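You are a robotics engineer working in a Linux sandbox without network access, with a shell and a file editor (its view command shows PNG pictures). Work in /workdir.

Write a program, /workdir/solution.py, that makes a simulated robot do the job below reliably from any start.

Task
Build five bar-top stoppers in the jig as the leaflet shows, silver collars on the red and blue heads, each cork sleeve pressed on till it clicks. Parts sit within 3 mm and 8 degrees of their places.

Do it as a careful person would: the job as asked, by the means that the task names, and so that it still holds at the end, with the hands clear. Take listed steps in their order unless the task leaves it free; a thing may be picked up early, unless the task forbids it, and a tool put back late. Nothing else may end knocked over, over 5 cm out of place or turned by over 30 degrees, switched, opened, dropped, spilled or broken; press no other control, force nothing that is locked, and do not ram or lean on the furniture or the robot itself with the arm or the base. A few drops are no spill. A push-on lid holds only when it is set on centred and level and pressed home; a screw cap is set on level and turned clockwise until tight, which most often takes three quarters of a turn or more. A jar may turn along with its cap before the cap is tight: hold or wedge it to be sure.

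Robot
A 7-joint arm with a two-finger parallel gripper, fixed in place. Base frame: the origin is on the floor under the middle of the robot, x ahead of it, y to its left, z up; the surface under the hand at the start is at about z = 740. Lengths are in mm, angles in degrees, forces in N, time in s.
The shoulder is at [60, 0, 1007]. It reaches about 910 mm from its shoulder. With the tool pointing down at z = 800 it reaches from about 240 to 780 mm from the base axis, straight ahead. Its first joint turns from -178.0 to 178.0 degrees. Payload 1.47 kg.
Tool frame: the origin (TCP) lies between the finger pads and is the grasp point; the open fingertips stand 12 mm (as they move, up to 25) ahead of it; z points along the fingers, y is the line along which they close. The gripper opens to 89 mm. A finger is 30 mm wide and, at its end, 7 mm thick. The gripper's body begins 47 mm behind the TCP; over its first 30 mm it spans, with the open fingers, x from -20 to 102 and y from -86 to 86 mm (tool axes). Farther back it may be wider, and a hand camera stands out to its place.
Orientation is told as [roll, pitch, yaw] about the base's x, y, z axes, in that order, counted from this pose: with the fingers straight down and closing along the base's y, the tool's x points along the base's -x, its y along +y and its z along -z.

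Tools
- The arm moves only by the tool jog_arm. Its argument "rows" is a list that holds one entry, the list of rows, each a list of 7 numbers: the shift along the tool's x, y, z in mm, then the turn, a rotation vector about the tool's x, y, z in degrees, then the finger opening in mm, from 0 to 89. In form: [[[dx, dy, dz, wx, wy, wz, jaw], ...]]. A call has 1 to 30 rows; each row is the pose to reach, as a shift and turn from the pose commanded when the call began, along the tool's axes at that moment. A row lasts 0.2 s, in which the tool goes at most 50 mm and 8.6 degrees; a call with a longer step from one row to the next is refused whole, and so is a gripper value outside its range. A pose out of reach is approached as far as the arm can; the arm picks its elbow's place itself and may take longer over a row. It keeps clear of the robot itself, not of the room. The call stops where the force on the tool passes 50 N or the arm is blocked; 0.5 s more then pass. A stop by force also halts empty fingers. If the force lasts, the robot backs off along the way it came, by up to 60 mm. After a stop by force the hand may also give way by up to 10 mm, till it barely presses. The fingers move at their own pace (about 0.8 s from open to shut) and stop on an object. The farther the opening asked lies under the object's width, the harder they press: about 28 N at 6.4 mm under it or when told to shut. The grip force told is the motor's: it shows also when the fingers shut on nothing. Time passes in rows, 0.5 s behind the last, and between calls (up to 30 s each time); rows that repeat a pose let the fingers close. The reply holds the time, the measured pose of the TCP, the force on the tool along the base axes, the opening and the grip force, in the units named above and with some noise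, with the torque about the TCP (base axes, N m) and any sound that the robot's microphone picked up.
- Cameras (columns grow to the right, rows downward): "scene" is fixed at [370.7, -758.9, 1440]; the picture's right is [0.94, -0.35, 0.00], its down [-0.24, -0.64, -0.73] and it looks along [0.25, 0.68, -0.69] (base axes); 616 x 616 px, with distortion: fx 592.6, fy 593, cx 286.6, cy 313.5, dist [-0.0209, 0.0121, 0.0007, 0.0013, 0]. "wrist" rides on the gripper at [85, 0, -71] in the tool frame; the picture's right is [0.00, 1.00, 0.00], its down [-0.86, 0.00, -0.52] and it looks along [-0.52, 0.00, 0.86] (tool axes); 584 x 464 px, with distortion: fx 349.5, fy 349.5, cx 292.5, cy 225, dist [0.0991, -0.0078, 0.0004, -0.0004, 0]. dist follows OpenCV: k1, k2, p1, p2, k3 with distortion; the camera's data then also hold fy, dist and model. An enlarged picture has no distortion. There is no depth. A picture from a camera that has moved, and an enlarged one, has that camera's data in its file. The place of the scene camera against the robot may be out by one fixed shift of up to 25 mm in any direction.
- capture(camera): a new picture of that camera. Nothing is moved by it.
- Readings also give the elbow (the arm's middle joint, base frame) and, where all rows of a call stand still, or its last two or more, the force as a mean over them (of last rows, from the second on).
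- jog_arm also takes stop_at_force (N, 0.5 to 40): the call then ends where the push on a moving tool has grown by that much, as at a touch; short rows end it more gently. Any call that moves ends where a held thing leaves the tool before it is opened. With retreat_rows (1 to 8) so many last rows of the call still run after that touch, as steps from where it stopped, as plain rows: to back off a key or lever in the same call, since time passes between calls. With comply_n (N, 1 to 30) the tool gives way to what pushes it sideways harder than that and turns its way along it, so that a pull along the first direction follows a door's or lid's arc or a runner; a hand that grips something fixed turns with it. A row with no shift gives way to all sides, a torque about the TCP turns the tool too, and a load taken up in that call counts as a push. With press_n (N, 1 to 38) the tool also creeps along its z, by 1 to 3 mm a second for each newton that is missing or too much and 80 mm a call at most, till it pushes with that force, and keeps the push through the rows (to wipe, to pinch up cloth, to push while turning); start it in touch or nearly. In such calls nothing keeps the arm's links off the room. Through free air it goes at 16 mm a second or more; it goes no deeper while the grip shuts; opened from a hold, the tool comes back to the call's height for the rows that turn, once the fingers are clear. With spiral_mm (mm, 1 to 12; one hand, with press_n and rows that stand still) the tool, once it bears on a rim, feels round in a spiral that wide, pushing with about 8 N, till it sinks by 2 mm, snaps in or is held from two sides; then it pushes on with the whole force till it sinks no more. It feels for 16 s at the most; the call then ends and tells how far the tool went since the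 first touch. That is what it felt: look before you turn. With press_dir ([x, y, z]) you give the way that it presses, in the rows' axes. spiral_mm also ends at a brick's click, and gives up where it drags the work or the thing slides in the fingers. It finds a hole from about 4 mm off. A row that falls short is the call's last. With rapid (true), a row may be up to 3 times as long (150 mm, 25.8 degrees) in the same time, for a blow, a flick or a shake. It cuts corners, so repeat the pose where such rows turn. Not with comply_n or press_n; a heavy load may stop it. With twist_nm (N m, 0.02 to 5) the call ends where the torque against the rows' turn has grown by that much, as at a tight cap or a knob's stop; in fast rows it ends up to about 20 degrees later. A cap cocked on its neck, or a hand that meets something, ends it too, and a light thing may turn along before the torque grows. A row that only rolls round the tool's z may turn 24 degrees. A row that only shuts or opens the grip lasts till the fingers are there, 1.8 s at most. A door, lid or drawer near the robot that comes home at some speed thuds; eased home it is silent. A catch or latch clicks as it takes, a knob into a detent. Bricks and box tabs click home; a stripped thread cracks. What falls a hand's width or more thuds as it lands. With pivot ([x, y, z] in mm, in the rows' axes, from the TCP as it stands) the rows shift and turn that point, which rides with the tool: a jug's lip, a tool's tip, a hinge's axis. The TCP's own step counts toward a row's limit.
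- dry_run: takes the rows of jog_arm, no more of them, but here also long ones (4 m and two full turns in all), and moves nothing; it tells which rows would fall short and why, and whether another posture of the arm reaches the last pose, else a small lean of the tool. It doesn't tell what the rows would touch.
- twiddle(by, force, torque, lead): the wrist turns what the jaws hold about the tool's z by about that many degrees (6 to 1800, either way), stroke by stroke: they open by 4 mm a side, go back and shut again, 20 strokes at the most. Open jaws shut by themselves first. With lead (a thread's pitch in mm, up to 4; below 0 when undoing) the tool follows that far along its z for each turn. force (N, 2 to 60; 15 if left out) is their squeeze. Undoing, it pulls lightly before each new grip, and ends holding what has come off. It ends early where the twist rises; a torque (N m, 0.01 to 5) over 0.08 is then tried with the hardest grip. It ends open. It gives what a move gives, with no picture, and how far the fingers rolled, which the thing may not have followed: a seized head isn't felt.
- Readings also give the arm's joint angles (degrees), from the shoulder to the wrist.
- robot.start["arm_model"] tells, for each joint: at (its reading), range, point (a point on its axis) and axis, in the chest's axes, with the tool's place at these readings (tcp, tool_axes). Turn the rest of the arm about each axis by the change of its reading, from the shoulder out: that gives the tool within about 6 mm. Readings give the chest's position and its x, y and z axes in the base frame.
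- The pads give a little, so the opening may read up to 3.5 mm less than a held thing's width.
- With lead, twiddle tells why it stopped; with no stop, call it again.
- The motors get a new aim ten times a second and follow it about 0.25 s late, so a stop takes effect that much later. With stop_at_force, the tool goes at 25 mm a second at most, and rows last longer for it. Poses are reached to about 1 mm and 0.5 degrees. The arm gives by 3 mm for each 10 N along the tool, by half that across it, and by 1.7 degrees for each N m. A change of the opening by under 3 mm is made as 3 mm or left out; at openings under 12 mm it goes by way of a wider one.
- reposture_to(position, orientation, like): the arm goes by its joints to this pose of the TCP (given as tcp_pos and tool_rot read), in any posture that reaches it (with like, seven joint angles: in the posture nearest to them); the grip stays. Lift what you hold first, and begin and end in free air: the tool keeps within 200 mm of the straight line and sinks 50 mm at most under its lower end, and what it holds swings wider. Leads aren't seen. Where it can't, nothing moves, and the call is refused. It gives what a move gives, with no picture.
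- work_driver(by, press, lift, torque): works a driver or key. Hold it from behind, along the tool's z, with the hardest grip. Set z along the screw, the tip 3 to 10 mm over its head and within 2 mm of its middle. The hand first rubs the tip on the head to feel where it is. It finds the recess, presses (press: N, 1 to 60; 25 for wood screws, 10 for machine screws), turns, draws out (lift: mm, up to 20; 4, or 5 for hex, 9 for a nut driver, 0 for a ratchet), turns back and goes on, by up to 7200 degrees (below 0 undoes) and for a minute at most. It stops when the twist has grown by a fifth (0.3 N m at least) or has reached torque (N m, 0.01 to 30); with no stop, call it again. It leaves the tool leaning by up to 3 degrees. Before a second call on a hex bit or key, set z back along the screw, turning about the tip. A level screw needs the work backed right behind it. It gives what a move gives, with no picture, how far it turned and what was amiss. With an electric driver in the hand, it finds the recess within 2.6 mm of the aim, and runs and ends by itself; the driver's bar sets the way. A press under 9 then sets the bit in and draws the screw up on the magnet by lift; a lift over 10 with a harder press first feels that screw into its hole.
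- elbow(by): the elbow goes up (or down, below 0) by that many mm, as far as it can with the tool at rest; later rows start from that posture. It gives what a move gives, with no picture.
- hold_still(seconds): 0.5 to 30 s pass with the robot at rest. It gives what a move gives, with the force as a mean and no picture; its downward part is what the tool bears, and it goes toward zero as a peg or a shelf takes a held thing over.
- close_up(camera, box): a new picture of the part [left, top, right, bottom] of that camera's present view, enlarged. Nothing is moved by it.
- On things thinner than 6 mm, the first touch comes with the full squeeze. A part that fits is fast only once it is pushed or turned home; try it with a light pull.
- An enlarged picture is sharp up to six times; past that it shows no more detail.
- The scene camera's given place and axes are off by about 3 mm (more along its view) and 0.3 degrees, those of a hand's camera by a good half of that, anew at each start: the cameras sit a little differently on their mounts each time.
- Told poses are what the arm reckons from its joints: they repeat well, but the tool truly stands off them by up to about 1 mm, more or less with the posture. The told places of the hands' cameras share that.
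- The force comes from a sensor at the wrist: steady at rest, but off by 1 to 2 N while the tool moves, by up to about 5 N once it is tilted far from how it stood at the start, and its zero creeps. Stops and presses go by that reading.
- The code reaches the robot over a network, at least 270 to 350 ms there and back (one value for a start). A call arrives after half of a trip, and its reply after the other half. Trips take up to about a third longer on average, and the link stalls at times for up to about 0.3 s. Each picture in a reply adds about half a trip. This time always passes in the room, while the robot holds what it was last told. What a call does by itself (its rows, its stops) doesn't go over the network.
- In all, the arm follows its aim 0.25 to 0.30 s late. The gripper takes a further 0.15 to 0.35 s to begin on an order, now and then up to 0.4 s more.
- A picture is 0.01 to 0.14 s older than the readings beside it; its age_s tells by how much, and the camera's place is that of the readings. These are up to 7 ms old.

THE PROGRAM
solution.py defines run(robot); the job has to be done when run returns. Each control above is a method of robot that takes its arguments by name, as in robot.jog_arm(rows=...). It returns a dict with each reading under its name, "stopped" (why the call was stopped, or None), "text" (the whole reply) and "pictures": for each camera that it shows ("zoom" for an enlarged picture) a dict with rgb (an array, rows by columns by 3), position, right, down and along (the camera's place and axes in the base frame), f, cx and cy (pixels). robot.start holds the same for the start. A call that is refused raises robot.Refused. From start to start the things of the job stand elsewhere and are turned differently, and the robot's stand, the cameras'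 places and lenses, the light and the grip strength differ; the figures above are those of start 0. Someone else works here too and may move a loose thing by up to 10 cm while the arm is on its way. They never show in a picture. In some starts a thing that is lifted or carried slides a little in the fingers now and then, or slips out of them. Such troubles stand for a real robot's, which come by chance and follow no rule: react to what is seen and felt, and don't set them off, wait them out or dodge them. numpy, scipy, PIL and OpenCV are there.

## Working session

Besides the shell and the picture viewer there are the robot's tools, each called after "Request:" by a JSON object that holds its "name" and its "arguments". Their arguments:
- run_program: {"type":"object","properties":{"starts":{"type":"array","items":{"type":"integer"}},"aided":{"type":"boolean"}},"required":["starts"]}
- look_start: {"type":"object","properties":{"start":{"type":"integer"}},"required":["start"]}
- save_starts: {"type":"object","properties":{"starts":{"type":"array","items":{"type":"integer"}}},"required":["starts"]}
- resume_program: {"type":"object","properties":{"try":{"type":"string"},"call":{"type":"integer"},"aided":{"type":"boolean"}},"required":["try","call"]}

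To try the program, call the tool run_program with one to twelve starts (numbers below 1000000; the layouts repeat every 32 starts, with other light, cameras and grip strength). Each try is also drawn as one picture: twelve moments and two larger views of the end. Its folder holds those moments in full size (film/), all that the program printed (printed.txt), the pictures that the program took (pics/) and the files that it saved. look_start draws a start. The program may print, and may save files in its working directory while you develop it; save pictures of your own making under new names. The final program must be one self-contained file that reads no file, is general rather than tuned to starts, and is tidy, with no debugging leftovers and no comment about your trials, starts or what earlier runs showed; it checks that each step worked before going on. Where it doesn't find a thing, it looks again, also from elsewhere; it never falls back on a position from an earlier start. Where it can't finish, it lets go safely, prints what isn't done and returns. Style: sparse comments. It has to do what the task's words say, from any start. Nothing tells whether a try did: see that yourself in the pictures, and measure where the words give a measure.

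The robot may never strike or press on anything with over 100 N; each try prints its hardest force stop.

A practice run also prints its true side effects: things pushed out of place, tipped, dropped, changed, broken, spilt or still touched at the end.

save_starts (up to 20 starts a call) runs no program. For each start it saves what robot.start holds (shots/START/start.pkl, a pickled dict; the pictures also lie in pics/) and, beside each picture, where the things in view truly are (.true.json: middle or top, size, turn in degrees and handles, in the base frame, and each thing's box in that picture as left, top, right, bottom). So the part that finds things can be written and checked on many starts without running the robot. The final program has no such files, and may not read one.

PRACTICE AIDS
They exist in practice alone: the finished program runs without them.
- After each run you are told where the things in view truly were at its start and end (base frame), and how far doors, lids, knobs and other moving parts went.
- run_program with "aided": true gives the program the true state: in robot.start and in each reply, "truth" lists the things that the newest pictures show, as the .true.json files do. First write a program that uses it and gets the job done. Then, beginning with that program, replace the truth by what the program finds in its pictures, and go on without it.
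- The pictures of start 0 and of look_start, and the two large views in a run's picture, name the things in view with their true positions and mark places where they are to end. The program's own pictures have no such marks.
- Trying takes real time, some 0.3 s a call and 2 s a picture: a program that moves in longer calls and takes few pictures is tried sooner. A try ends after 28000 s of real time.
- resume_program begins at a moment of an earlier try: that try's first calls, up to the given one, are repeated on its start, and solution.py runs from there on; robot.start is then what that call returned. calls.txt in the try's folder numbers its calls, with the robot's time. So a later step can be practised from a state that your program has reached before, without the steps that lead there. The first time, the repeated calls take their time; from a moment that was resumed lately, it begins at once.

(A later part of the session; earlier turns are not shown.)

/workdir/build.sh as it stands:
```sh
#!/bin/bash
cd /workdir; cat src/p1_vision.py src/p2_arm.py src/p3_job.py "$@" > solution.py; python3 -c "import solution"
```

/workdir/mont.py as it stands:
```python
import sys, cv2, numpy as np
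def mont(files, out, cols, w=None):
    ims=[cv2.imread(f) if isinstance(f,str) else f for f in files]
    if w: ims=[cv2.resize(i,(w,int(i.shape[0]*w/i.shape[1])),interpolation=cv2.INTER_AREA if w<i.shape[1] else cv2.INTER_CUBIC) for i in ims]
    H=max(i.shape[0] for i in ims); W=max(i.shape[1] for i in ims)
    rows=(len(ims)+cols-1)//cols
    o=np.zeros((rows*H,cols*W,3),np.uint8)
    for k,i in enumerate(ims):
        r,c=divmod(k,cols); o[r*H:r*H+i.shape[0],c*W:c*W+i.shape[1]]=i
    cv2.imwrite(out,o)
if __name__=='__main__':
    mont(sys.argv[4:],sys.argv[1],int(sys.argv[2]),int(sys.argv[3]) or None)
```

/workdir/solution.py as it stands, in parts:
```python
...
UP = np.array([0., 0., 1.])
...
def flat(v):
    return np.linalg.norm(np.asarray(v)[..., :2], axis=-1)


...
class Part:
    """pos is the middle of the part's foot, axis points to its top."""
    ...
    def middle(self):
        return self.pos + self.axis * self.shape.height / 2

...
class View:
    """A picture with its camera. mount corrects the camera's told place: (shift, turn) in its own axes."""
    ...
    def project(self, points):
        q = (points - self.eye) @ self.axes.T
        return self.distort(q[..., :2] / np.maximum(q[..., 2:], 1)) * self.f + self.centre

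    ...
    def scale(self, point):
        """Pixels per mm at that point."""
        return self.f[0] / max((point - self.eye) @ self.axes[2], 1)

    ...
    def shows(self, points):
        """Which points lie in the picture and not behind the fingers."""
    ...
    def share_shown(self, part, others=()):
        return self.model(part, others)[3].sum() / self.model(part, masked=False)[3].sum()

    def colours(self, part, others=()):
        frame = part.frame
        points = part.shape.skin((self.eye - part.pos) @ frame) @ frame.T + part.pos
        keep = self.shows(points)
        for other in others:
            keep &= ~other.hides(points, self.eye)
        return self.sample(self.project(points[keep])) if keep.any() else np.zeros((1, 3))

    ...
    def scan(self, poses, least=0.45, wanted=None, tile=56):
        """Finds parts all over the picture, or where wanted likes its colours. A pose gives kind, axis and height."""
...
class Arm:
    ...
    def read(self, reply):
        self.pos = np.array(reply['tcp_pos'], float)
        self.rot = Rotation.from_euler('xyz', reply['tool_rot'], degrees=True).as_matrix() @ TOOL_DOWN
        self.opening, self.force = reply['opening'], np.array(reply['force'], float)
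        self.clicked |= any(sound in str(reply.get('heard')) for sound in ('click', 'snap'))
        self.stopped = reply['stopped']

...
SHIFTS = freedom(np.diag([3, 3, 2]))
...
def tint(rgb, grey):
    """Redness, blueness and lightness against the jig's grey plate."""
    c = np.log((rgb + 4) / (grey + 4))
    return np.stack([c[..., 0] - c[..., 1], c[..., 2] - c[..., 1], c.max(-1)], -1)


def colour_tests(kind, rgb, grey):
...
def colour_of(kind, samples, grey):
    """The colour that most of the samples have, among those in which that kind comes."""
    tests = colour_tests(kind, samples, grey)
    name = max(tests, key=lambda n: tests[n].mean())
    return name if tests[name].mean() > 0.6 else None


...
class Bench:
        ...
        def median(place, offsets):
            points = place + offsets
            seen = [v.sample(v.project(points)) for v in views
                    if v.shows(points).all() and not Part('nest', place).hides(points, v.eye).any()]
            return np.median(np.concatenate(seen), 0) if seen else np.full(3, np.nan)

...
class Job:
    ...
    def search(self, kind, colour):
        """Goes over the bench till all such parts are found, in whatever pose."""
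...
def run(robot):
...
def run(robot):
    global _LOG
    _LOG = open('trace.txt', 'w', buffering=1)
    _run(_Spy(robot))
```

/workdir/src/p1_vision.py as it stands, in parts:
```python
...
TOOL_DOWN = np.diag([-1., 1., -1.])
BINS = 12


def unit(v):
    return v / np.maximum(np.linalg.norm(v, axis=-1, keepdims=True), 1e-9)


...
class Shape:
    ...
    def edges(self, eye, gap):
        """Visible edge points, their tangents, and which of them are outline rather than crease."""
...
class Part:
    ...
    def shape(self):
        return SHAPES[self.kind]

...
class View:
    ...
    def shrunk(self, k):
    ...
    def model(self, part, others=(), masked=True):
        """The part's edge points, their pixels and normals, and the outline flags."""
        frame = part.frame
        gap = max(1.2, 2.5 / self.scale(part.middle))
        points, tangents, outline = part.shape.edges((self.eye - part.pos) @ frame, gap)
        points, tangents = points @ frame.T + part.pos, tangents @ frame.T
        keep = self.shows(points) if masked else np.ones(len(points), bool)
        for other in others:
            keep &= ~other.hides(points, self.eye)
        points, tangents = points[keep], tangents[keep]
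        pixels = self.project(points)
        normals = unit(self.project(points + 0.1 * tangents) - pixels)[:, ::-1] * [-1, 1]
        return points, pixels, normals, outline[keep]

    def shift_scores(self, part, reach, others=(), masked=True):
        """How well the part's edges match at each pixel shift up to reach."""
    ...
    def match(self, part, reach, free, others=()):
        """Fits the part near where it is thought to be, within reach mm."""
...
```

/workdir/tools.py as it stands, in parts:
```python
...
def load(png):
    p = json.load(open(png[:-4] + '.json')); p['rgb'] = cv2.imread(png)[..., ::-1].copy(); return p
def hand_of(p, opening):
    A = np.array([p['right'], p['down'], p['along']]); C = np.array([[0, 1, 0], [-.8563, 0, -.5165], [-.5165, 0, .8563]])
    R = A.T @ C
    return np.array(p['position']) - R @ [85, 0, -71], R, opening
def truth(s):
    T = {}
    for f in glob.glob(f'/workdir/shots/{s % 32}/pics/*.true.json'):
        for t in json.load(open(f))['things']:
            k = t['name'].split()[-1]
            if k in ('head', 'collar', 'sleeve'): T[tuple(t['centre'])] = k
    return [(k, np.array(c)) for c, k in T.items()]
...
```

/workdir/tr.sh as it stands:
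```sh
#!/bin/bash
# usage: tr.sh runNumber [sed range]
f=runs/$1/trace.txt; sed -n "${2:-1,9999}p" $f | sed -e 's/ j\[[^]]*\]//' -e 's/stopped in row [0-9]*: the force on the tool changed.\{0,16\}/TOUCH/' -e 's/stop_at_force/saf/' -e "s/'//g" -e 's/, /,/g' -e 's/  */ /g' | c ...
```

```bash
cd /workdir && python3 anom.py 014 && ls runs/014_start14/film && cp -r src src_v2
```

```text
014_start0 grip 28 spirals 15 snaps 5 repos 10 | @189 search collar, silver)  None | All five stoppers are built, and each sleeve clicked.
014_start2 grip 22 spirals 8 snaps 5 repos 5 |  | All five stoppers are built, and each sleeve clicked.
014_start11 grip 21 spirals 2 snaps 5 repos 5 | @264 push_top sleeve cork  None; @301 push_top sleeve cork  None | All five stoppers are built, and each sleeve clicked.
014_start12 grip 28 spirals 15 snaps 5 repos 5 | @156 resight collar; @156 slide collar [-1.5  0.  -0.9] -11deg; @162 resight collar; @162 slide collar [-0.3 -0.  -1.9] -10deg | All five stoppers are built, and each sleeve clicked.
014_start13 grip 28 spirals 6 snaps 5 repos 5 | @102 slide head [ 1.  -0.3  3.7] 3deg | All five stoppers are built, and each sleeve clicked.
014_start14 grip 28 spirals 0 snaps 5 repos 5 | @172 grasp collar silver  False; @321 push_top sleeve cork  None | All five stoppers are built, and each sleeve clicked.
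014_start15 grip 22 spirals 9 snaps 5 repos 5 |  | All five stoppers are built, and each sleeve clicked.
014_start35 grip 28 spirals 1 snaps 5 repos 10 | @150 grasp collar gold  False; @161 grasp collar gold  False; @167 grasp collar gold  False; @173 grasp collar gold  False; @184 grasp collar gold  False; @217 search collar, silver)  None | All five stoppers are built, and each sleeve clicked.
00_0s.png
01_29s.png
02_72s.png
03_96s.png
04_123s.png
05_177s.png
06_224s.png
07_324s.png
08_409s.png
09_505s.png
10_702s.png
11_761s.png
```

View /workdir/runs/014_start14/film.png

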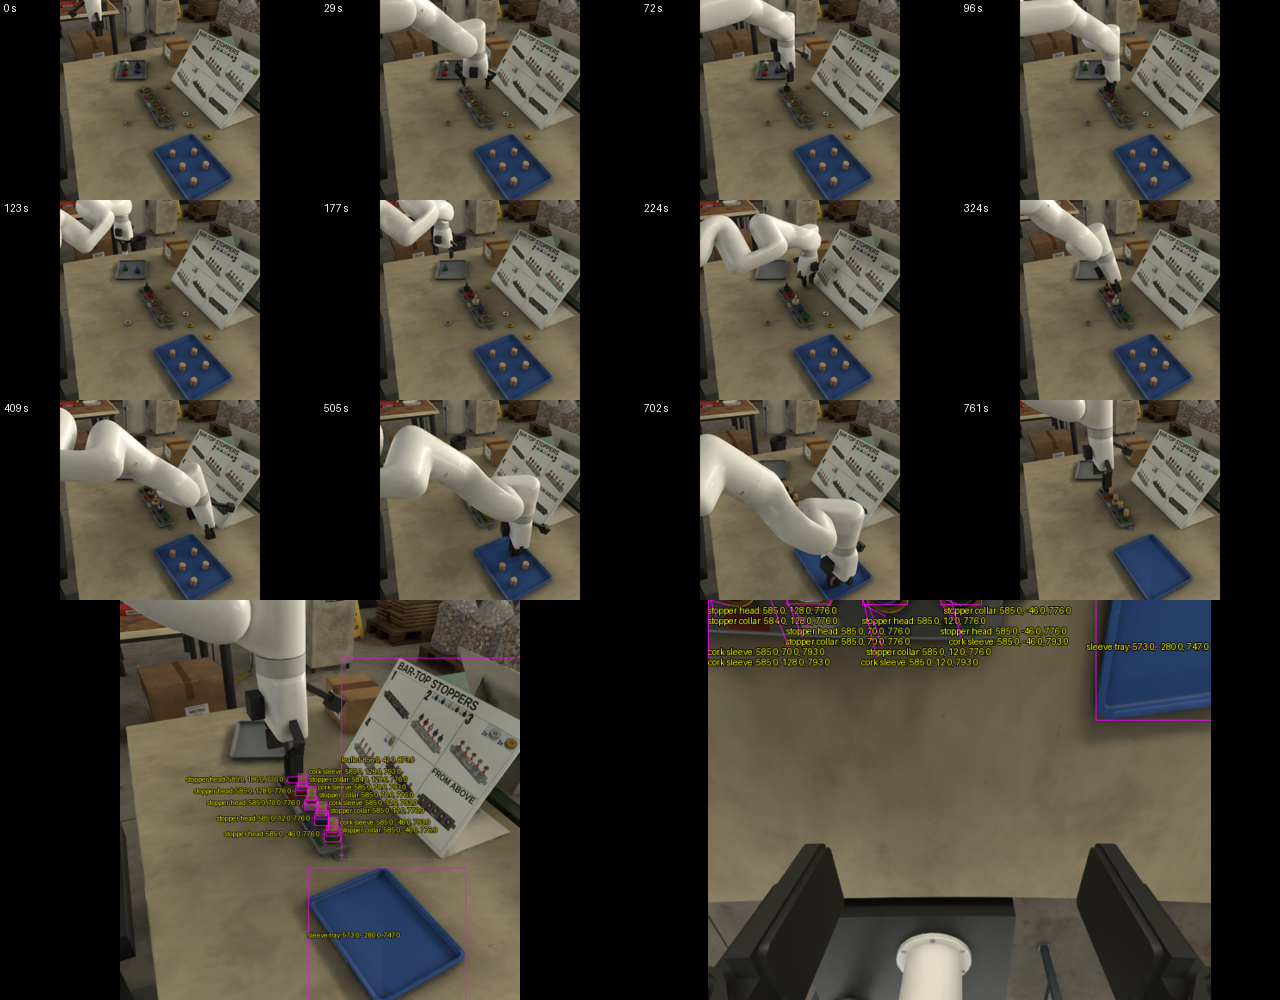

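```bash
cd /workdir && n=$(grep -n '\[143\]' runs/014_start35/trace.txt | cut -d: -f1); ./tr.sh 014_start35 $n,$((n+85)) 200
```

```text
 [143] t267.2 jog_ p[633.3,-87.4,845.6] r[0.1,0.3,180.0] F[0.2,0.0,0.5] o88.4 g0.1 
 [144] close_up 
 match@144 <collar silver [634.65 -88.29 772.47] ax[0. 0. 1.] s0.83> d[0.67 0.23 0. ]
inspect (<nest blue [634.07 -87.77 754.47]>,2) -> None
stack blue 2 of 2 False
 [145] t269.4 jog_ p[704.1,-65.5,848.0] r[0.1,15.0,174.5] F[0.3,-0.4,-0.4] o88.4 g0.0 
 [146] t270.8 jog_ p[729.0,-66.2,848.4] r[-0.3,15.5,174.4] F[0.1,-0.3,-0.5] o88.4 g0.1 
 [147] capture 
locate (collar,gold,[634.19 -29.8 754.48]) -> (<collar gold [734.24 -65.92 738. ] ax[0. 0. 1.] s0.77>,view)
plan_grasp (<collar gold [734.24 -65.92 738. ] ax[0. 0. 1.] s0.77>,view) -> ([734.24 -65.92 763.86],<yaw -76 tilt 0.0>,40.0)
 [148] t279.3 jog_ p[734.4,-65.6,844.2] r[-0.1,0.0,104.4] F[0.1,-0.2,0.0] o39.6 g0.1 
 [149] t282.9 jog_ {saf: 4} p[734.2,-66.1,779.8] r[-0.1,0.0,104.4] F[-0.1,0.0,0.2] o39.6 g0.0 
 [150] close_up 
 match@150 <collar gold [740.67 -51.95 738.22] ax[0. 0. 1.] s0.10> d[ 6.43 13.97 0.21]
grasp (<collar gold [734.24 -65.92 738. ] ax[0. 0. 1.] s0.77>,view) -> False
held None
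 [151] t285.4 jog_ p[734.9,-66.1,845.3] r[-0.2,0.1,104.4] F[0.0,0.0,-0.2] o39.6 g0.0 
 [152] t288.9 jog_ p[727.6,-65.4,848.1] r[0.0,15.0,174.2] F[0.3,-0.4,-0.6] o88.7 g0.0 
 [153] capture 
 [154] t293.2 jog_ p[703.5,-65.5,848.1] r[0.0,15.1,174.2] F[0.1,-0.2,-0.5] o88.7 g0.2 
 [155] t295.4 jog_ p[635.4,19.0,845.4] r[0.0,0.0,-178.2] F[0.0,-0.2,-0.1] o88.7 g0.0 
 [156] capture 
 [157] t300.8 jog_ p[645.8,32.3,845.4] r[0.0,0.0,-176.9] F[0.1,-0.3,-0.1] o88.7 g0.0 
 [158] capture 
locate (collar,gold,[634.19 -29.8 754.48]) -> (<collar gold [648.47 21.82 754.66] ax[-0.67 0.4 0.62] s0.80>,view)
plan_grasp (<collar gold [648.47 21.82 754.66] ax[-0.67 0.4 0.62] s0.80>,view) -> ([653.99 16.58 772.82],<yaw -34 tilt -5.1>,40.0)
 [159] t308.6 jog_ p[653.9,16.8,847.3] r[-3.8,-5.2,146.3] F[0.1,0.2,0.1] o40.0 g0.0 
 [160] t311.4 jog_ {saf: 4} p[654.0,16.5,806.5] r[-3.8,-5.2,146.3] F[0.1,0.2,0.2] o39.6 g0.0 
 [161] close_up 
 match@161 <collar gold [655.43 22.45 754.44] ax[-0.65 0.4 0.64] s0.52> d[ 6.96 0.62 -0.21]
grasp (<collar gold [648.47 21.82 754.66] ax[-0.67 0.4 0.62] s0.80>,view) -> False
held None
 [162] t313.6 jog_ p[653.8,16.6,847.6] r[-3.8,-5.2,146.3] F[0.2,0.3,0.0] o40.0 g0.0 
 [163] t316.0 jog_ p[646.1,23.9,845.4] r[0.1,0.1,-177.8] F[0.2,-0.2,0.3] o88.7 g0.0 
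 [164] capture 
locate (collar,gold,[634.19 -29.8 754.48]) -> (<collar gold [647.55 20.21 754.33] ax[-0.56 0.4 0.73] s0.77>,view)
plan_grasp (<collar gold [647.55 20.21 754.33] ax[-0.56 0.4 0.73] s0.77>,view) -> ([625.51 33.42 771.38],<yaw -23 tilt 72.3>,40.0)
 [165] t323.7 jog_ p[625.8,33.8,846.1] r[43.3,72.0,-160.7] F[1.7,-0.7,-3.1] o40.0 g0.1 
 [166] t326.5 jog_ {saf: 4} p[625.7,32.6,804.3] r[43.3,72.0,-160.7] F[1.7,-0.9,-3.1] o40.0 g0.3 
 [167] close_up 
 match@167 <collar gold [637.5 17.8 753.72] ax[-0.57 0.36 0.74] s0.43> d[-10.06 -2.41 -0.61]
grasp (<collar gold [647.55 20.21 754.33] ax[-0.56 0.4 0.73] s0.77>,view) -> False
held None
 [168] t328.7 jog_ p[625.7,33.2,845.5] r[43.2,71.9,-160.7] F[1.9,-0.9,-3.2] o40.0 g0.1 
 [169] t332.4 jog_ p[645.0,21.7,845.5] r[0.1,0.4,-177.8] F[0.0,-0.1,0.0] o88.7 g0.0 
 [170] capture 
locate (collar,gold,[634.19 -29.8 754.48]) -> (<collar gold [645.34 23.09 753.89] ax[-0.54 0.24 0.81] s0.83>,view)
plan_grasp (<collar gold [645.34 23.09 753.89] ax[-0.54 0.24 0.81] s0.83>,view) -> ([628.6 30.3 777.38],<yaw -11 tilt 56.3>,40.0)
 [171] t339.4 jog_ p[628.2,30.9,850.3] r[17.4,56.1,-176.1] F[1.1,-0.9,-2.6] o40.0 g0.1 
 [172] t342.2 jog_ {saf: 4} p[628.6,30.0,806.7] r[17.4,56.1,-176.1] F[1.2,-0.7,-2.2] o40.0 g0.0 
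 [173] close_up 
 match@173 <collar gold [644.83 28.25 755.68] ax[-0.63 0.06 0.77] s0.49> d[-0.51 5.16 1.79]
grasp (<collar gold [645.34 23.09 753.89] ax[-0.54 0.24 0.81] s0.83>,view) -> False
held None
 [174] t344.3 jog_ p[628.6,29.9,849.7] r[17.4,56.1,-176.1] F[1.1,-0.9,-2.7] o40.0 g0.0 
 [175] t347.6 jog_ p[643.3,23.9,846.0] r[0.0,0.2,-177.8] F[0.2,0.0,-0.4] o88.4 g0.0 
 [176] capture 
 [177] t352.1 jog_ p[633.7,36.0,845.4] r[0.0,0.3,-176.2] F[0.4,-0.2,0.0] o88.4 g0.1 
 [178] capture 
locate (collar,gold,[634.19 -29.8 754.48]) -> (<collar gold [630.24 38.22 757.95] ax[ 0.63 -0.53 0.57] s0.80>,view)
plan_grasp (<collar gold [630.24 38.22 757.95] ax[ 0.63 -0.53 0.57] s0.80>,view) -> ([623.3 41.88 775.99],<yaw 143 tilt -5.1>,33.0)
 [179] t358.5 jog_ p[628.0,39.2,870.5] r[0.0,0.3,-176.2] F[0.3,-0.3,-0.1] o88.4 g0.2 
 [180] t363.8 jog_ p[623.4,42.3,847.9] r[4.1,-5.1,-37.6] F[0.0,-0.1,-0.1] o32.8 g0.1 
 [181] t366.4 jog_ {saf: 4} p[623.5,41.4,810.2] r[4.1,-5.1,-37.6] F[0.2,-0.3,-0.2] o32.8 g0.0 
 [182] close_up 
 match@182 <collar gold [622.24 34.67 757.86] ax[ 0.63 -0.51 0.59] s0.60> d[-8. -3.55 -0.09]
 [183] t367.9 jog_ p[614.7,38.2,809.9] r[3.8,-6.6,-37.1] F[0.2,-0.3,-0.4] o32.8 g0.0 
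 [184] t370.5 jog_ {saf: 3.5} p[614.9,39.1,783.9] r[3.8,-6.5,-37.1] F[-0.4,0.1,0.7] o32.8 g0.2 stopped in row 9: TOUCH 
grasp (<collar gold [630.24 38.22 757.95] ax[ 0.63 -0.53 0.57] s0.80>,view) -> False
held None
 [185] t372.5 jog_ p[614.5,39.4,848.3] r[3.8,-6.5,-37.1] F[0.1,-0.2,-0.4] o32.8 g0.1 
 [186] t377.4 jog_ p[630.8,33.2,870.0] r[0.2,-0.2,-176.8] F[0.3,-0.2,-0.1] o32.8 g0.1 
 [187] t378.8 jog_ p[647.1,27.8,845.7] r[0.2,0.1,-177.4] F[0.5,-0.1,0.1] o88.4 g0.0 
 [188] capture 
 [189] t384.9 jog_ p[524.8,-107.9,845.0] r[0.1,0.2,167.1] F[0.0,-0.1,0.2] o88.4 g0.1 
 [190] capture 
locate (collar,gold,[634.19 -29.8 754.48]) -> (<collar gold [ 524.92 -108.21 739.84] ax[0. 0. 1.] s0.81>,view)
plan_grasp (<collar gold [ 524.92 -108.21 739.84] ax[0. 0. 1.] s0.81>,view) -> ([ 524.92 -108.21 765.7 ],<yaw -63 tilt 0.0>,40.0)
 [191] t392.6 jog_ p[524.9,-108.4,844.6] r[0.0,0.2,117.0] F[0.1,-0.3,0.1] o39.6 g0.1 
 [192] t396.2 jog_ {saf: 4} p[525.4,-108.5,781.8] r[0.1,0.2,117.0] F[0.5,-0.2,0.3] o39.6 g0.0 
 [193] close_up 
 match@193 <collar gold [ 525.07 -108.14 740.91] ax[0. 0. 1.] s0.90> d[0.15 0.07 1.07]
 [194] t397.8 jog_ p[524.5,-107.7,781.6] r[0.0,0.2,117.0] F[0.2,-0.3,0.3] o39.6 g0.1 
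 [195] t399.6 jog_ {saf: 3.5} p[525.4,-108.2,766.2] r[0.0,0.2,117.0] F[0.3,-0.2,0.3] o39.6 g0.0 
 [196] t402.1 jog_ p[525.4,-108.2,766.3] r[0.0,0.2,117.0] F[0.3,-0.3,0.5] o26.5 g27.8 
 [197] close_up 
```

```bash
cd /workdir && n=$(grep -n '\[163\]' runs/014_start14/trace.txt | cut -d: -f1); ./tr.sh 014_start14 $n,$((n+30)) 200
```

```text
 [163] t330.8 jog_ {saf: 4} p[583.8,70.0,802.0] r[0.2,17.4,179.8] F[0.6,0.4,0.8] o26.4 g27.3 stopped in row 19: TOUCH 
insert (<nest white [584.73 70.03 754.83]>) -> True
 [164] t332.6 jog_ p[583.8,69.9,802.0] r[0.2,17.4,179.8] F[0.7,0.1,0.5] o35.3 g0.1 
 [165] t334.6 jog_ p[584.0,70.1,848.6] r[0.2,17.4,179.9] F[0.6,0.4,0.2] o35.3 g0.1 
 [166] t336.6 jog_ p[584.5,69.7,845.8] r[0.1,0.1,-179.8] F[-0.2,0.5,0.4] o88.8 g0.1 
 [167] close_up 
 match@167 <collar gold [584.51 69.96 772.83] ax[0. 0. 1.] s0.89> d[-0.12 -0.04 0. ]
inspect (<nest white [584.73 70.03 754.83]>,2) -> None
stack white 2 of 2 False
 [168] t339.8 jog_ p[429.6,0.8,845.7] r[-0.1,-0.1,-179.9] F[0.7,0.4,0.1] o88.8 g0.0 
 [169] capture 
locate (collar,silver,[584.66 11.87 754.82]) -> (<collar silver [429.66 0.25 739.8 ] ax[0. 0. 1.] s0.67>,view)
plan_grasp (<collar silver [429.66 0.25 739.8 ] ax[0. 0. 1.] s0.67>,view) -> ([429.66 0.25 765.66],<yaw -40 tilt 0.0>,40.0)
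 [170] t344.6 jog_ p[429.4,0.6,844.8] r[-0.2,-0.1,139.8] F[0.4,0.0,0.2] o39.9 g0.1 
 [171] t348.3 jog_ {saf: 4} p[429.9,-0.1,781.6] r[-0.2,-0.1,139.8] F[0.5,0.0,0.1] o39.9 g0.0 
 [172] close_up 
 match@172 <collar silver [427.5 16.26 739.94] ax[0. 0. 1.] s0.02> d[-2.16 16. 0.14]
grasp (<collar silver [429.66 0.25 739.8 ] ax[0. 0. 1.] s0.67>,view) -> False
held None
 [173] t351.0 jog_ p[429.6,0.4,845.2] r[-0.2,-0.1,139.9] F[0.7,0.3,0.3] o39.9 g0.2 
 [174] t353.7 jog_ p[429.5,0.8,845.8] r[-0.1,-0.1,-179.9] F[0.4,0.2,0.2] o88.8 g0.0 
 [175] capture 
 [176] t358.9 jog_ p[393.7,69.4,845.4] r[0.1,-0.1,-168.3] F[0.1,0.2,-0.1] o88.8 g0.0 
 [177] capture 
locate (collar,silver,[584.66 11.87 754.82]) -> (<collar silver [392.64 70.4 740.54] ax[0. 0. 1.] s0.68>,view)
plan_grasp (<collar silver [392.64 70.4 740.54] ax[0. 0. 1.] s0.68>,view) -> ([392.54 70.85 769.44],<yaw -78 tilt 15.0>,40.0)
 [178] t364.1 jog_ p[393.1,70.3,847.7] r[-0.2,15.1,102.2] F[0.8,0.6,0.1] o39.9 g0.0 
 [179] t367.8 jog_ {saf: 4} p[392.6,71.5,785.2] r[-0.2,15.1,102.2] F[0.9,0.3,0.4] o39.9 g0.1 
 [180] close_up 
 match@180 <collar silver [392.59 70.12 741.3 ] ax[0. 0. 1.] s0.94> d[-0.04 -0.28 0.75]
 [181] t369.5 jog_ p[392.4,70.6,785.3] r[-0.2,15.1,101.7] F[1.0,0.2,0.3] o39.9 g0.0 
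```

```bash
cd /workdir && ls runs/014_start35/pics | grep png | sed -n 28,52p | tr '\n' ' '
```

```text
097_zoom.png 102_zoom.png 105_zoom.png 113_zoom.png 115_wrist.png 118_zoom.png 123_zoom.png 127_zoom.png 134_zoom.png 136_wrist.png 140_zoom.png 144_zoom.png 147_zoom.png 155_zoom.png 157_wrist.png 160_zoom.png 165_zoom.png 168_zoom.png 175_zoom.png 178_wrist.png 182_zoom.png 185_wrist.png 189_wrist.png 191_wrist.png 195_zoom.png 
```

```bash
cd /workdir && python3 - <<'E'
import re,glob,os
d='runs/014_start35'
calls=[m.group(1)+':'+m.group(2) for l in open(d+'/trace.txt') if (m:=re.match(r'  \[(\d+)\] (capture|close_up)',l))]
pics=sorted(os.path.basename(f) for f in glob.glob(d+'/pics/*.png'))
print(len(calls),len(pics)); print(calls[:12],pics[:14])
off=len(pics)-len(calls)
for c,p in zip(calls,pics[off:]):
    if 143<int(c.split(':')[0])<192: print(c,p)
E
```

```text
108 110
['2:capture', '4:capture', '6:capture', '8:capture', '10:capture', '12:capture', '14:capture', '16:capture', '18:capture', '20:capture', '23:close_up', '27:close_up'] ['000_scene.png', '000_wrist.png', '002_wrist.png', '005_wrist.png', '007_wrist.png', '009_wrist.png', '012_wrist.png', '015_wrist.png', '017_wrist.png', '020_wrist.png', '022_wrist.png', '025_wrist.png', '028_zoom.png', '034_zoom.png']
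144:close_up 175_zoom.png
147:capture 178_wrist.png
150:close_up 182_zoom.png
153:capture 185_wrist.png
156:capture 189_wrist.png
158:capture 191_wrist.png
161:close_up 195_zoom.png
164:capture 198_wrist.png
167:close_up 201_zoom.png
170:capture 205_wrist.png
173:close_up 208_zoom.png
176:capture 212_wrist.png
178:capture 214_wrist.png
182:close_up 219_zoom.png
188:capture 225_wrist.png
190:capture 227_wrist.png
```

```bash
cd /workdir && P=runs/014_start35/pics; python3 mont.py o.png 3 480 $P/178_wrist.png $P/185_wrist.png $P/189_wrist.png $P/191_wrist.png $P/195_zoom.png $P/219_zoom.png
```

```text
(no output)
```

View /workdir/o.png

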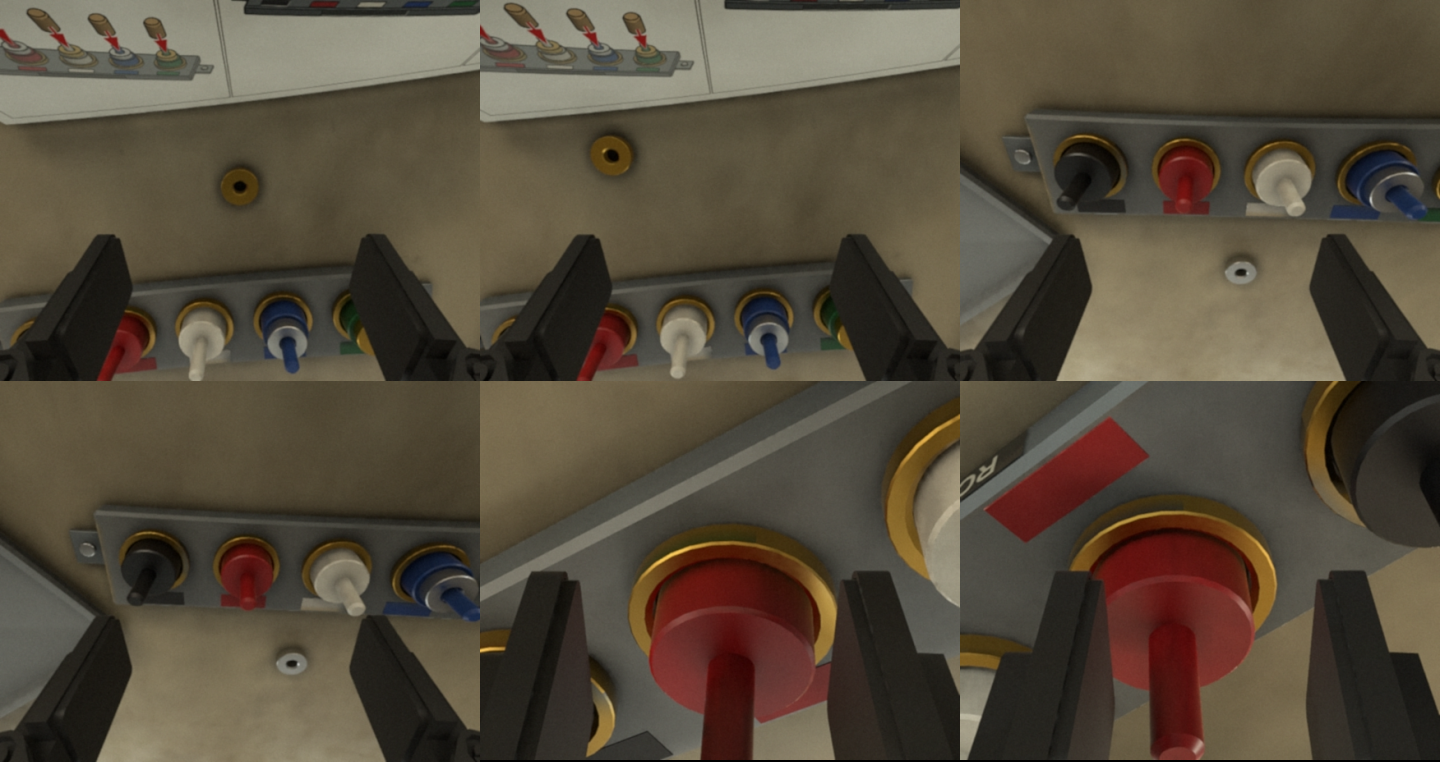

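```bash
cd /workdir && cat tools.py && grep -n '^mount\|^loose\|^found' runs/014_start35/trace.txt runs/014_start0/trace.txt | cut -c1-1500
```

```text
import json, glob, cv2, numpy as np, re
np.set_printoptions(precision=2, suppress=True, linewidth=200)
def load(png):
    p = json.load(open(png[:-4] + '.json')); p['rgb'] = cv2.imread(png)[..., ::-1].copy(); return p
def hand_of(p, opening):
    A = np.array([p['right'], p['down'], p['along']]); C = np.array([[0, 1, 0], [-.8563, 0, -.5165], [-.5165, 0, .8563]])
    R = A.T @ C
    return np.array(p['position']) - R @ [85, 0, -71], R, opening
def truth(s):
    T = {}
    for f in glob.glob(f'/workdir/shots/{s % 32}/pics/*.true.json'):
        for t in json.load(open(f))['things']:
            k = t['name'].split()[-1]
            if k in ('head', 'collar', 'sleeve'): T[tuple(t['centre'])] = k
    return [(k, np.array(c)) for c, k in T.items()]
def draw(v, parts, others=()):
    im = np.clip(v.rgb[..., ::-1], 0, 255).astype(np.uint8).copy()
    for p in parts:
        _, px, _, o = v.model(p, others)
        for u, oo in zip(px, o): cv2.circle(im, tuple(u.round().astype(int)), 0 if v.scale(p.middle) < 3 else 1, (0, 255, 0) if oo else (255, 255, 0), -1)
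    return im
runs/014_start35/trace.txt:20:mount [-0.06  0.04 -0.52 -0.23  0.09  0.18] grey [64.27 62.67 55.06] table 740.48 nests (<nest green [ 633.96 -145.75  754.46]>, <nest blue [634.07 -87.77 754.47]>, <nest white [634.19 -29.8  754.48]>, <nest red [634.3   28.17 754.49]>, <nest black [634.41  86.15 754.5 ]>)
runs/014_start35/trace.txt:21:loose (<head white [491.59 283.53 745.07] ax[0. 0. 1.] s0.86>, <head red [567.52 184.68 742.62] ax[0. 0. 1.] s0.83>, <head black [567.47 303.2  741.92] ax[0. 0. 1.] s0.82>, <head green [529.43 234.52 743.74] ax[0. 0. 1.] s0.79>, <head blue [606.15 253.43 745.03] ax[0. 0. 1.] s0.75>, <collar gold [734.99 -66.07 740.27] ax[0. 0. 1.] s0.81>, <collar gold [ 692.47 -152.13  739.47] ax[0. 0. 1.] s0.77>, <collar silver [684.72 -61.54 740.46] ax[0. 0. 1.] s0.69>, <sleeve cork [ 630.03 -360.99  744.06] ax[0. 0. 1.] s0.96>, <sleeve cork [ 551.74 -367.31  745.13] ax[0. 0. 1.] s0.95>, <sleeve cork [ 571.52 -309.08  744.62] ax[0. 0. 1.] s0.94>, <collar gold [ 525.13 -107.47  740.21] ax[0. 0. 1.] s0.82>, <sleeve cork [ 609.67 -421.46  744.69] ax[0. 0. 1.] s0.96>, <sleeve cork [ 531.89 -426.65  744.47] ax[0. 0. 1.] s0.95>)
runs/014_start35/trace.txt:362:found (<collar gold [762.01   4.29 740.08] ax[0. 0. 1.] s0.78>, <collar silver [531.97 -17.17 740.23] ax[0. 0. 1.] s0.83>)
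runs/014_start0/trace.txt:20:mount [ 0.67 -1.4   0.07  0.08 -0.01 -0.12] grey [57.36 53.76 48.93] table 740.09 nests (<nest green [ 634.54 -196.82  754.09]>, <nest blue [ 634.61 -138.85  754.09]>, <nest white [634.68 -80.87 754.09]>, <nest red [634.75 -22.89 754.09]>, <nest black [634.82  35.09 754.1 ]>)
runs/014_start0/trace.txt:21:loose (<sleeve cork [ 502.13 -432.72  744.29] ax[0. 0. 1.] s0.98>, <sleeve cork [ 488.54 -372.19  744.47] ax[0. 0. 1.] s0.97>, <sleeve cork [ 565.59 -385.58  743.87] ax[0. 0. 1.] s0.97>, <sleeve cork [ 579.71 -448.21  743.97] ax[0. 0. 1.] s0.96>, <sleeve cork [ 515.96 -493.37  743.93] ax[0. 0. 1.] s0.96>, <collar silver [736.78 -60.56 740.32] ax[0. 0. 1.] s0.66>, <collar silver [ 762.93 -116.41  739.19] ax[0. 0. 1.] s0.64>, <collar gold [720.99  -0.96 740.  ] ax[0. 0. 1.] s0.86>, <collar gold [780.94  -7.49 739.73] ax[0. 0. 1.] s0.81>, <collar gold [516.96 -76.74 740.18] ax[0. 0. 1.] s0.81>, <head red [638.26 181.51 742.68] ax[0. 0. 1.] s0.70>, <head blue [692.41 236.3  743.77] ax[0. 0. 1.] s0.81>, <head white [589.49 294.59 744.78] ax[0. 0. 1.] s0.81>, <head green [613.67 237.24 744.5 ] ax[0. 0. 1.] s0.74>, <head black [667.45 295.79 742.56] ax[0. 0. 1.] s0.71>)
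runs/014_start0/trace.txt:309:found (<collar silver [ 763.08 -116.21  739.26] ax[0. 0. 1.] s0.71>, <collar gold [781.15  -7.6  739.7 ] ax[0. 0. 1.] s0.79>)
```

```bash
cd /workdir && cat > t_s.py <<'E'
import sys, glob, os
from tools import *
import solution as S
from solution import *
def test(d, mount, grey, place, table, lim=240):
    ims=[]
    for f in sorted(glob.glob(d+'/pics/*_wrist.png')):
        if int(os.path.basename(f)[:3])>lim: break
        p=load(f); v=View(p, np.array(mount), hand_of(p,89))
        g=Part('collar',[*place,table])
        if v.shows(g.middle[None])[0]:
            part=v.match(g,7,SHIFTS)
            c=v.colours(part)
            sc=[q for q in v.scan([Part('collar',UP*table)],0.3) if flat(q.pos-g.pos)<5]
            print(os.path.basename(f), part.pos, round(part.support,2), colour_of('collar',c,np.array(grey)), np.median(tint(c,np.array(grey)),0), round(colour_tests('collar',c,np.array(grey))['silver'].mean(),2), 'shown',round(v.share_shown(part),2), 'scan',[round(float(q.support),2) for q in sc][:3], 'scale', round(v.scale(g.middle),2))
            u=v.project(g.middle).astype(int); im=np.pad(p['rgb'],((60,60),(60,60),(0,0)))[u[1]+10:u[1]+110,u[0]+10:u[0]+110]
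            ims.append(cv2.resize(im[...,::-1],(150,150)))
    return ims
a=test('runs/014_start35',[-0.06,0.04,-0.52,-0.23,0.09,0.18],[64.27,62.67,55.06],(532,-17.3),740.4)
print()
b=test('runs/014_start0',[0.67,-1.4,0.07,0.08,-0.01,-0.12],[57.36,53.76,48.93],(762.5,-116.3),740.1)
ims=(a+b)[:32]; ims+= [ims[0]*0]*(-len(ims)%8)
cv2.imwrite('o.png',np.vstack([np.hstack(ims[i:i+8]) for i in range(0,len(ims),8)]))
E
python3 t_s.py
```

```text
000_wrist.png [534.22 -17.45 740.58] 0.72 silver [ 0.04 -0.02  0.9 ] 1.0 shown 1.0 scan [0.64] scale 0.73
007_wrist.png [532.01 -16.15 740.07] 0.65 silver [ 0.03 -0.    0.35] 1.0 shown 1.0 scan [0.51] scale 0.87
009_wrist.png [531.37 -18.65 740.55] 0.58 silver [ 0.04 -0.02  0.35] 1.0 shown 1.0 scan [0.42] scale 0.87
015_wrist.png [533.3  -18.1  741.66] 0.62 silver [-0.02  0.03  0.72] 1.0 shown 0.8 scan [0.64] scale 1.48
017_wrist.png [531.67 -17.51 739.58] 0.62 silver [-0.    0.02  0.58] 1.0 shown 1.0 scan [0.64] scale 1.53
020_wrist.png [533.03 -17.11 741.34] 0.52 silver [0.   0.02 0.51] 1.0 shown 0.86 scan [0.5] scale 1.53
022_wrist.png [533.53 -17.56 741.61] 0.68 silver [-0.01  0.03  0.81] 1.0 shown 1.0 scan [0.66] scale 1.36
048_wrist.png [532.38 -17.63 740.29] 0.8 silver [ 0.07 -0.13  0.26] 1.0 shown 0.3 scan [0.36] scale 1.22
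094_wrist.png [531.97 -17.46 741.01] 0.51 silver [ 0.02 -0.    0.17] 1.0 shown 0.84 scan [0.4] scale 1.43
136_wrist.png [533.08 -17.59 741.21] 0.75 silver [-0.03  0.05  0.97] 1.0 shown 1.0 scan [0.6] scale 1.25
157_wrist.png [532.66 -17.53 740.49] 0.68 silver [-0.02  0.05  0.92] 1.0 shown 1.0 scan [0.68] scale 1.3
189_wrist.png [532.85 -17.49 741.26] 0.63 silver [-0.01  0.03  0.75] 1.0 shown 1.0 scan [0.54] scale 1.42
191_wrist.png [533.34 -17.08 741.3 ] 0.72 silver [-0.02  0.04  0.68] 0.99 shown 1.0 scan [0.67] scale 1.39
198_wrist.png [533.82 -17.47 741.34] 0.66 silver [-0.02  0.04  0.79] 1.0 shown 1.0 scan [0.64] scale 1.39
205_wrist.png [533.85 -17.16 741.67] 0.74 silver [-0.02  0.04  0.75] 1.0 shown 1.0 scan [0.62] scale 1.39
212_wrist.png [533.11 -17.36 740.98] 0.66 silver [-0.02  0.04  0.66] 0.97 shown 1.0 scan [0.6] scale 1.39
214_wrist.png [533.6  -17.29 741.45] 0.65 silver [-0.01  0.03  0.65] 1.0 shown 1.0 scan [0.53] scale 1.42
225_wrist.png [533.25 -17.24 741.19] 0.71 silver [-0.02  0.04  0.79] 1.0 shown 1.0 scan [0.59] scale 1.38
227_wrist.png [532.86 -18.48 741.2 ] 0.55 silver [0.   0.01 0.44] 1.0 shown 1.0 scan [0.44] scale 1.76

005_wrist.png [ 762.34 -116.2   739.89] 0.65 silver [ 0.02 -0.03  0.65] 1.0 shown 1.0 scan [0.33, 0.69] scale 0.87
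007_wrist.png [ 762.87 -116.27  739.28] 0.84 silver [ 0.03 -0.04  0.55] 1.0 shown 1.0 scan [0.79] scale 0.87
010_wrist.png [ 762.46 -116.83  740.09] 0.63 silver [ 0.03 -0.03  0.64] 1.0 shown 1.0 scan [0.67] scale 0.87
015_wrist.png [ 762.14 -116.79  740.21] 0.64 silver [ 0.04 -0.04  0.7 ] 1.0 shown 0.83 scan [0.69] scale 1.93
017_wrist.png [ 762.1  -116.68  739.77] 0.66 silver [ 0.04 -0.04  0.8 ] 1.0 shown 1.0 scan [0.72] scale 1.57
020_wrist.png [ 762.4  -116.73  739.54] 0.64 silver [ 0.04 -0.04  0.75] 1.0 shown 1.0 scan [0.72] scale 1.73
169_wrist.png [ 762.54 -115.95  742.24] 0.65 silver [ 0.04 -0.04  0.32] 1.0 shown 1.0 scan [0.56] scale 1.79
192_wrist.png [ 762.34 -115.41  741.85] 0.6 silver [ 0.04 -0.04  0.34] 1.0 shown 1.0 scan [0.6] scale 1.86
217_wrist.png [ 762.55 -116.28  740.01] 0.64 silver [ 0.03 -0.04  0.63] 1.0 shown 1.0 scan [0.44, 0.67] scale 0.87
219_wrist.png [ 763.24 -116.51  739.24] 0.89 silver [ 0.03 -0.04  0.57] 1.0 shown 1.0 scan [0.77] scale 0.87
221_wrist.png [ 762.59 -116.61  740.14] 0.69 silver [ 0.04 -0.03  0.66] 1.0 shown 1.0 scan [0.73] scale 0.87
227_wrist.png [ 761.37 -116.61  738.18] 0.85 silver [ 0.02 -0.01  0.23] 1.0 shown 1.0 scan [0.74] scale 1.7
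```

View /workdir/o.png

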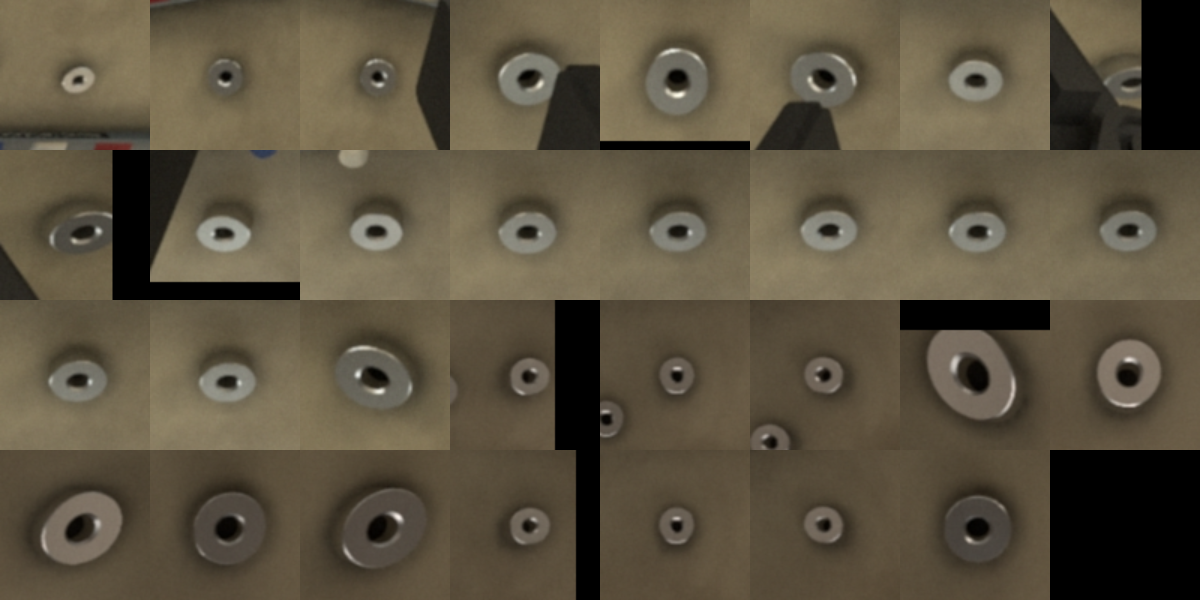

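```bash
cd /workdir && python3 - <<'E'
import re
s=open('src/p1_vision.py').read()
s=s.replace('''        """The part's edge points, their pixels and normals, and the outline flags."""
        frame = part.frame
        gap = max(1.2, 2.5 / self.scale(part.middle))
        points, tangents, outline = part.shape.edges((self.eye - part.pos) @ frame, gap)
''','''        """The part's edge points, their pixels and normals, and which of them should stand out."""
        frame = part.frame
        gap = max(1.2, 2.5 / self.scale(part.middle))
        points, tangents, outline = part.shape.edges((self.eye - part.pos) @ frame, gap)
        toward = unit(self.eye - part.middle) @ part.axis
        if FACE[0] and part.kind == 'collar' and abs(toward) > 0.5:
            # A collar's side mirrors the bench; the rims of its near face show better than its outline.
            outline = (points[:, 2] - part.shape.height / 2) * np.sign(toward) > 0
''')
s=s.replace("BINS = 12\n","BINS = 12\nFACE = [1]\n")
open('src/p1_vision.py','w').write(s)
E
./build.sh src/dev.py; cat > t_s.py <<'E'
import sys, glob, os
from tools import *
import solution as S
from solution import *
from multiprocessing import Pool
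def info(d):
    l=[l for l in open(d+'/trace.txt') if l.startswith('mount')][0]
    f=lambda k: np.array([float(x) for x in re.search(k+r' \[(.*?)\]',l).group(1).split()])
    return f('mount'), f('grey'), float(re.search(r'table (\S+)',l).group(1))
def test(d):
    mount,grey,table=info(d); s=int(d.split('start')[1]); out=[]
    for f in sorted(glob.glob(d+'/pics/*_wrist.png'))[1:10]:
        p=load(f); v=View(p, mount, hand_of(p,89))
        for k,c in truth(s):
            if k!='collar': continue
            g=Part('collar',[*c[:2],table])
            if v.shows(g.middle[None])[0] and v.share_shown(g)>0.8:
                r=[]
                for F in (0,1):
                    S.FACE[0]=F
                    part=v.match(g,7,SHIFTS)
                    sm=v.shrunk(1.1*(v.eye[2]-744)/v.f[0])
                    r+=[part.support, sm.shift_scores(g,4,masked=False).max(), flat(part.pos-g.pos), part.pos[2]-table]
                out.append([colour_of('collar',v.colours(part),grey)=='gold',s]+r)
    return out
if __name__=='__main__':
    R=np.array(sum(Pool(8).map(test,glob.glob('runs/01[34]_*')),[]),float)
    R=R[np.minimum(R[:,4],R[:,8])<4]
    for g in (0,1):
        A=R[R[:,0]==g][:,2:]; print('gold' if g else 'silver',len(A))
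        for q in (0,5,25,50,95): print(q,np.percentile(A,q,axis=0))
E
nproc; python3 t_s.py
```

```text
2multiprocessing.pool.RemoteTraceback: 
"""
Traceback (most recent call last):
  File "/workdir/t_s.py", line 11, in test
    mount,grey,table=info(d); s=int(d.split('start')[1]); out=[]
                     ~~~~^^^
  File "/workdir/t_s.py", line 9, in info
    return f('mount'), f('grey'), float(re.search(r'table (\S+)',l).group(1))
                                        ^^^^^^^^^^^^^^^^^^^^^^^^^^^^^^^^^
AttributeError: 'NoneType' object has no attribute 'group'
"""

The above exception was the direct cause of the following exception:

Traceback (most recent call last):
  File "/workdir/t_s.py", line 27, in <module>
    R=np.array(sum(Pool(8).map(test,glob.glob('runs/01[34]_*')),[]),float)
                   ~~~~~~~~~~~^^^^^^^^^^^^^^^^^^^^^^^^^^^^^^^^^
AttributeError: 'NoneType' object has no attribute 'group'
```

```bash
cd /workdir && sed -i "s/float(re.search(r'table (\\\\S+)',l).group(1))/float((re.search(r'table (\\\\S+)',l) or [0,740.3])[1])/; s/Pool(8)/Pool(2)/" t_s.py && python3 t_s.py
```

```text
silver 135
0 [ 0.47  0.43  0.07 -2.65  0.54  0.39  0.08 -1.17]
5 [ 0.58  0.47  0.29 -0.95  0.63  0.46  0.31 -0.37]
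25 [ 0.64  0.61  0.7  -0.33  0.77  0.65  0.71  0.09]
50 [0.69 0.67 1.   0.04 0.81 0.72 1.01 0.36]
95 [0.86 0.8  2.42 1.06 0.87 0.83 2.48 1.83]
gold 192
0 [ 0.64  0.6   0.05 -1.14  0.66  0.55  0.1  -1.31]
5 [ 0.74  0.66  0.27 -0.76  0.72  0.6   0.24 -0.57]
25 [ 0.81  0.73  0.58 -0.29  0.76  0.68  0.62 -0.09]
50 [ 0.83  0.76  1.   -0.04  0.79  0.73  1.01  0.26]
95 [0.89 0.83 2.41 0.74 0.86 0.84 2.44 1.41]
```

```bash
cd /workdir && cat >> tools.py <<'E'
import os
def vec(s): return np.array([float(x) for x in s.replace(',', ' ').split()])
def info(d):
    l=[l for l in open(d+'/trace.txt') if l.startswith('mount')][0]
    f=lambda k: vec(re.search(k+r' \[(.*?)\]',l).group(1))
    return f('mount'), f('grey'), float((re.search(r'table (\S+)',l) or [0,740.3])[1])
def picmap(d):
    calls=[]; o=89
    for l in open(d+'/trace.txt'):
        if (m:=re.search(r' o(\d+\.\d) g',l)): o=float(m.group(1))
        if (m:=re.match(r'  \[(\d+)\] (capture|close_up)',l)): calls.append((int(m.group(1)),o))
    pics=sorted(glob.glob(d+'/pics/*.png'), key=lambda f:int(os.path.basename(f).split('_')[0]))[-len(calls):]
    return {c:(p,o) for (c,o),p in zip(calls,pics)}
E
cat > pic.py <<'E'
import sys,subprocess
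from tools import *
d='runs/'+sys.argv[1]; M=picmap(d)
subprocess.run(['python3','mont.py','o.png',sys.argv[2],sys.argv[3]]+[M[int(c)][0] for c in sys.argv[4:]])
E
cat > t_z.py <<'E'
from tools import *
import solution as S
from solution import *
out=[]
for d in glob.glob('runs/014_*'):
    mount,grey,table=info(d); M=picmap(d)
    for l in open(d+'/trace.txt'):
        m=re.match(r'    match@(\d+) <collar (\w+) \[(.*?)\] ax\[(.*?)\] s(\S+)>',l)
        if m and float(m[5])>0.62:
            f,o=M[int(m[1])]; p=load(f); v=View(p,mount,hand_of(p,o)); g=Part('collar',vec(m[3]),vec(m[4]))
            r=[m[2]=='gold', g.pos[2]>760, o<28]
            for F in (0,1):
                S.FACE[0]=F; q=v.match(g,4,SHIFTS); r+=[q.support, flat(q.pos-g.pos), q.pos[2]-g.pos[2]]
            out.append(r)
R=np.array(out,float)
for key in np.unique(R[:,:3],axis=0):
    A=R[(R[:,:3]==key).all(1)][:,3:]; print('gold,high,held',key,len(A))
    for q in (0,50,100): print('  ',q,np.percentile(A,q,axis=0))
E
python3 t_z.py
```

```text
gold,high,held [0. 0. 0.] 16
   0 [ 0.89  0.   -0.01  0.86  0.   -0.12]
   50 [0.93 0.01 0.02 0.91 0.02 0.02]
   100 [0.98 0.04 0.04 0.95 0.08 0.25]
gold,high,held [0. 0. 1.] 16
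   0 [0.92 0.02 0.05 0.89 0.01 0.01]
   50 [0.94 0.16 0.37 0.92 0.15 0.33]
   100 [0.97 0.61 0.91 0.96 0.61 0.96]
gold,high,held [0. 1. 0.] 16
   0 [ 0.73  0.01 -0.33  0.78  0.04  0.04]
   50 [0.78 0.14 0.24 0.79 0.28 0.51]
   100 [0.82 0.38 0.71 0.81 0.56 1.03]
gold,high,held [1. 0. 0.] 24
   0 [ 0.88  0.   -0.02  0.87  0.01 -0.02]
   50 [0.92 0.01 0.01 0.91 0.03 0.07]
   100 [0.95 0.05 0.18 0.95 0.09 0.37]
gold,high,held [1. 0. 1.] 24
   0 [ 0.9   0.01 -0.21  0.9   0.01 -0.28]
   50 [0.94 0.22 0.36 0.93 0.21 0.38]
   100 [0.96 0.61 0.73 0.95 0.58 0.72]
gold,high,held [1. 1. 0.] 24
   0 [ 0.72  0.03 -0.29  0.73  0.05  0.08]
   50 [0.77 0.16 0.3  0.79 0.25 0.48]
   100 [0.83 0.36 0.67 0.83 0.49 0.92]
```

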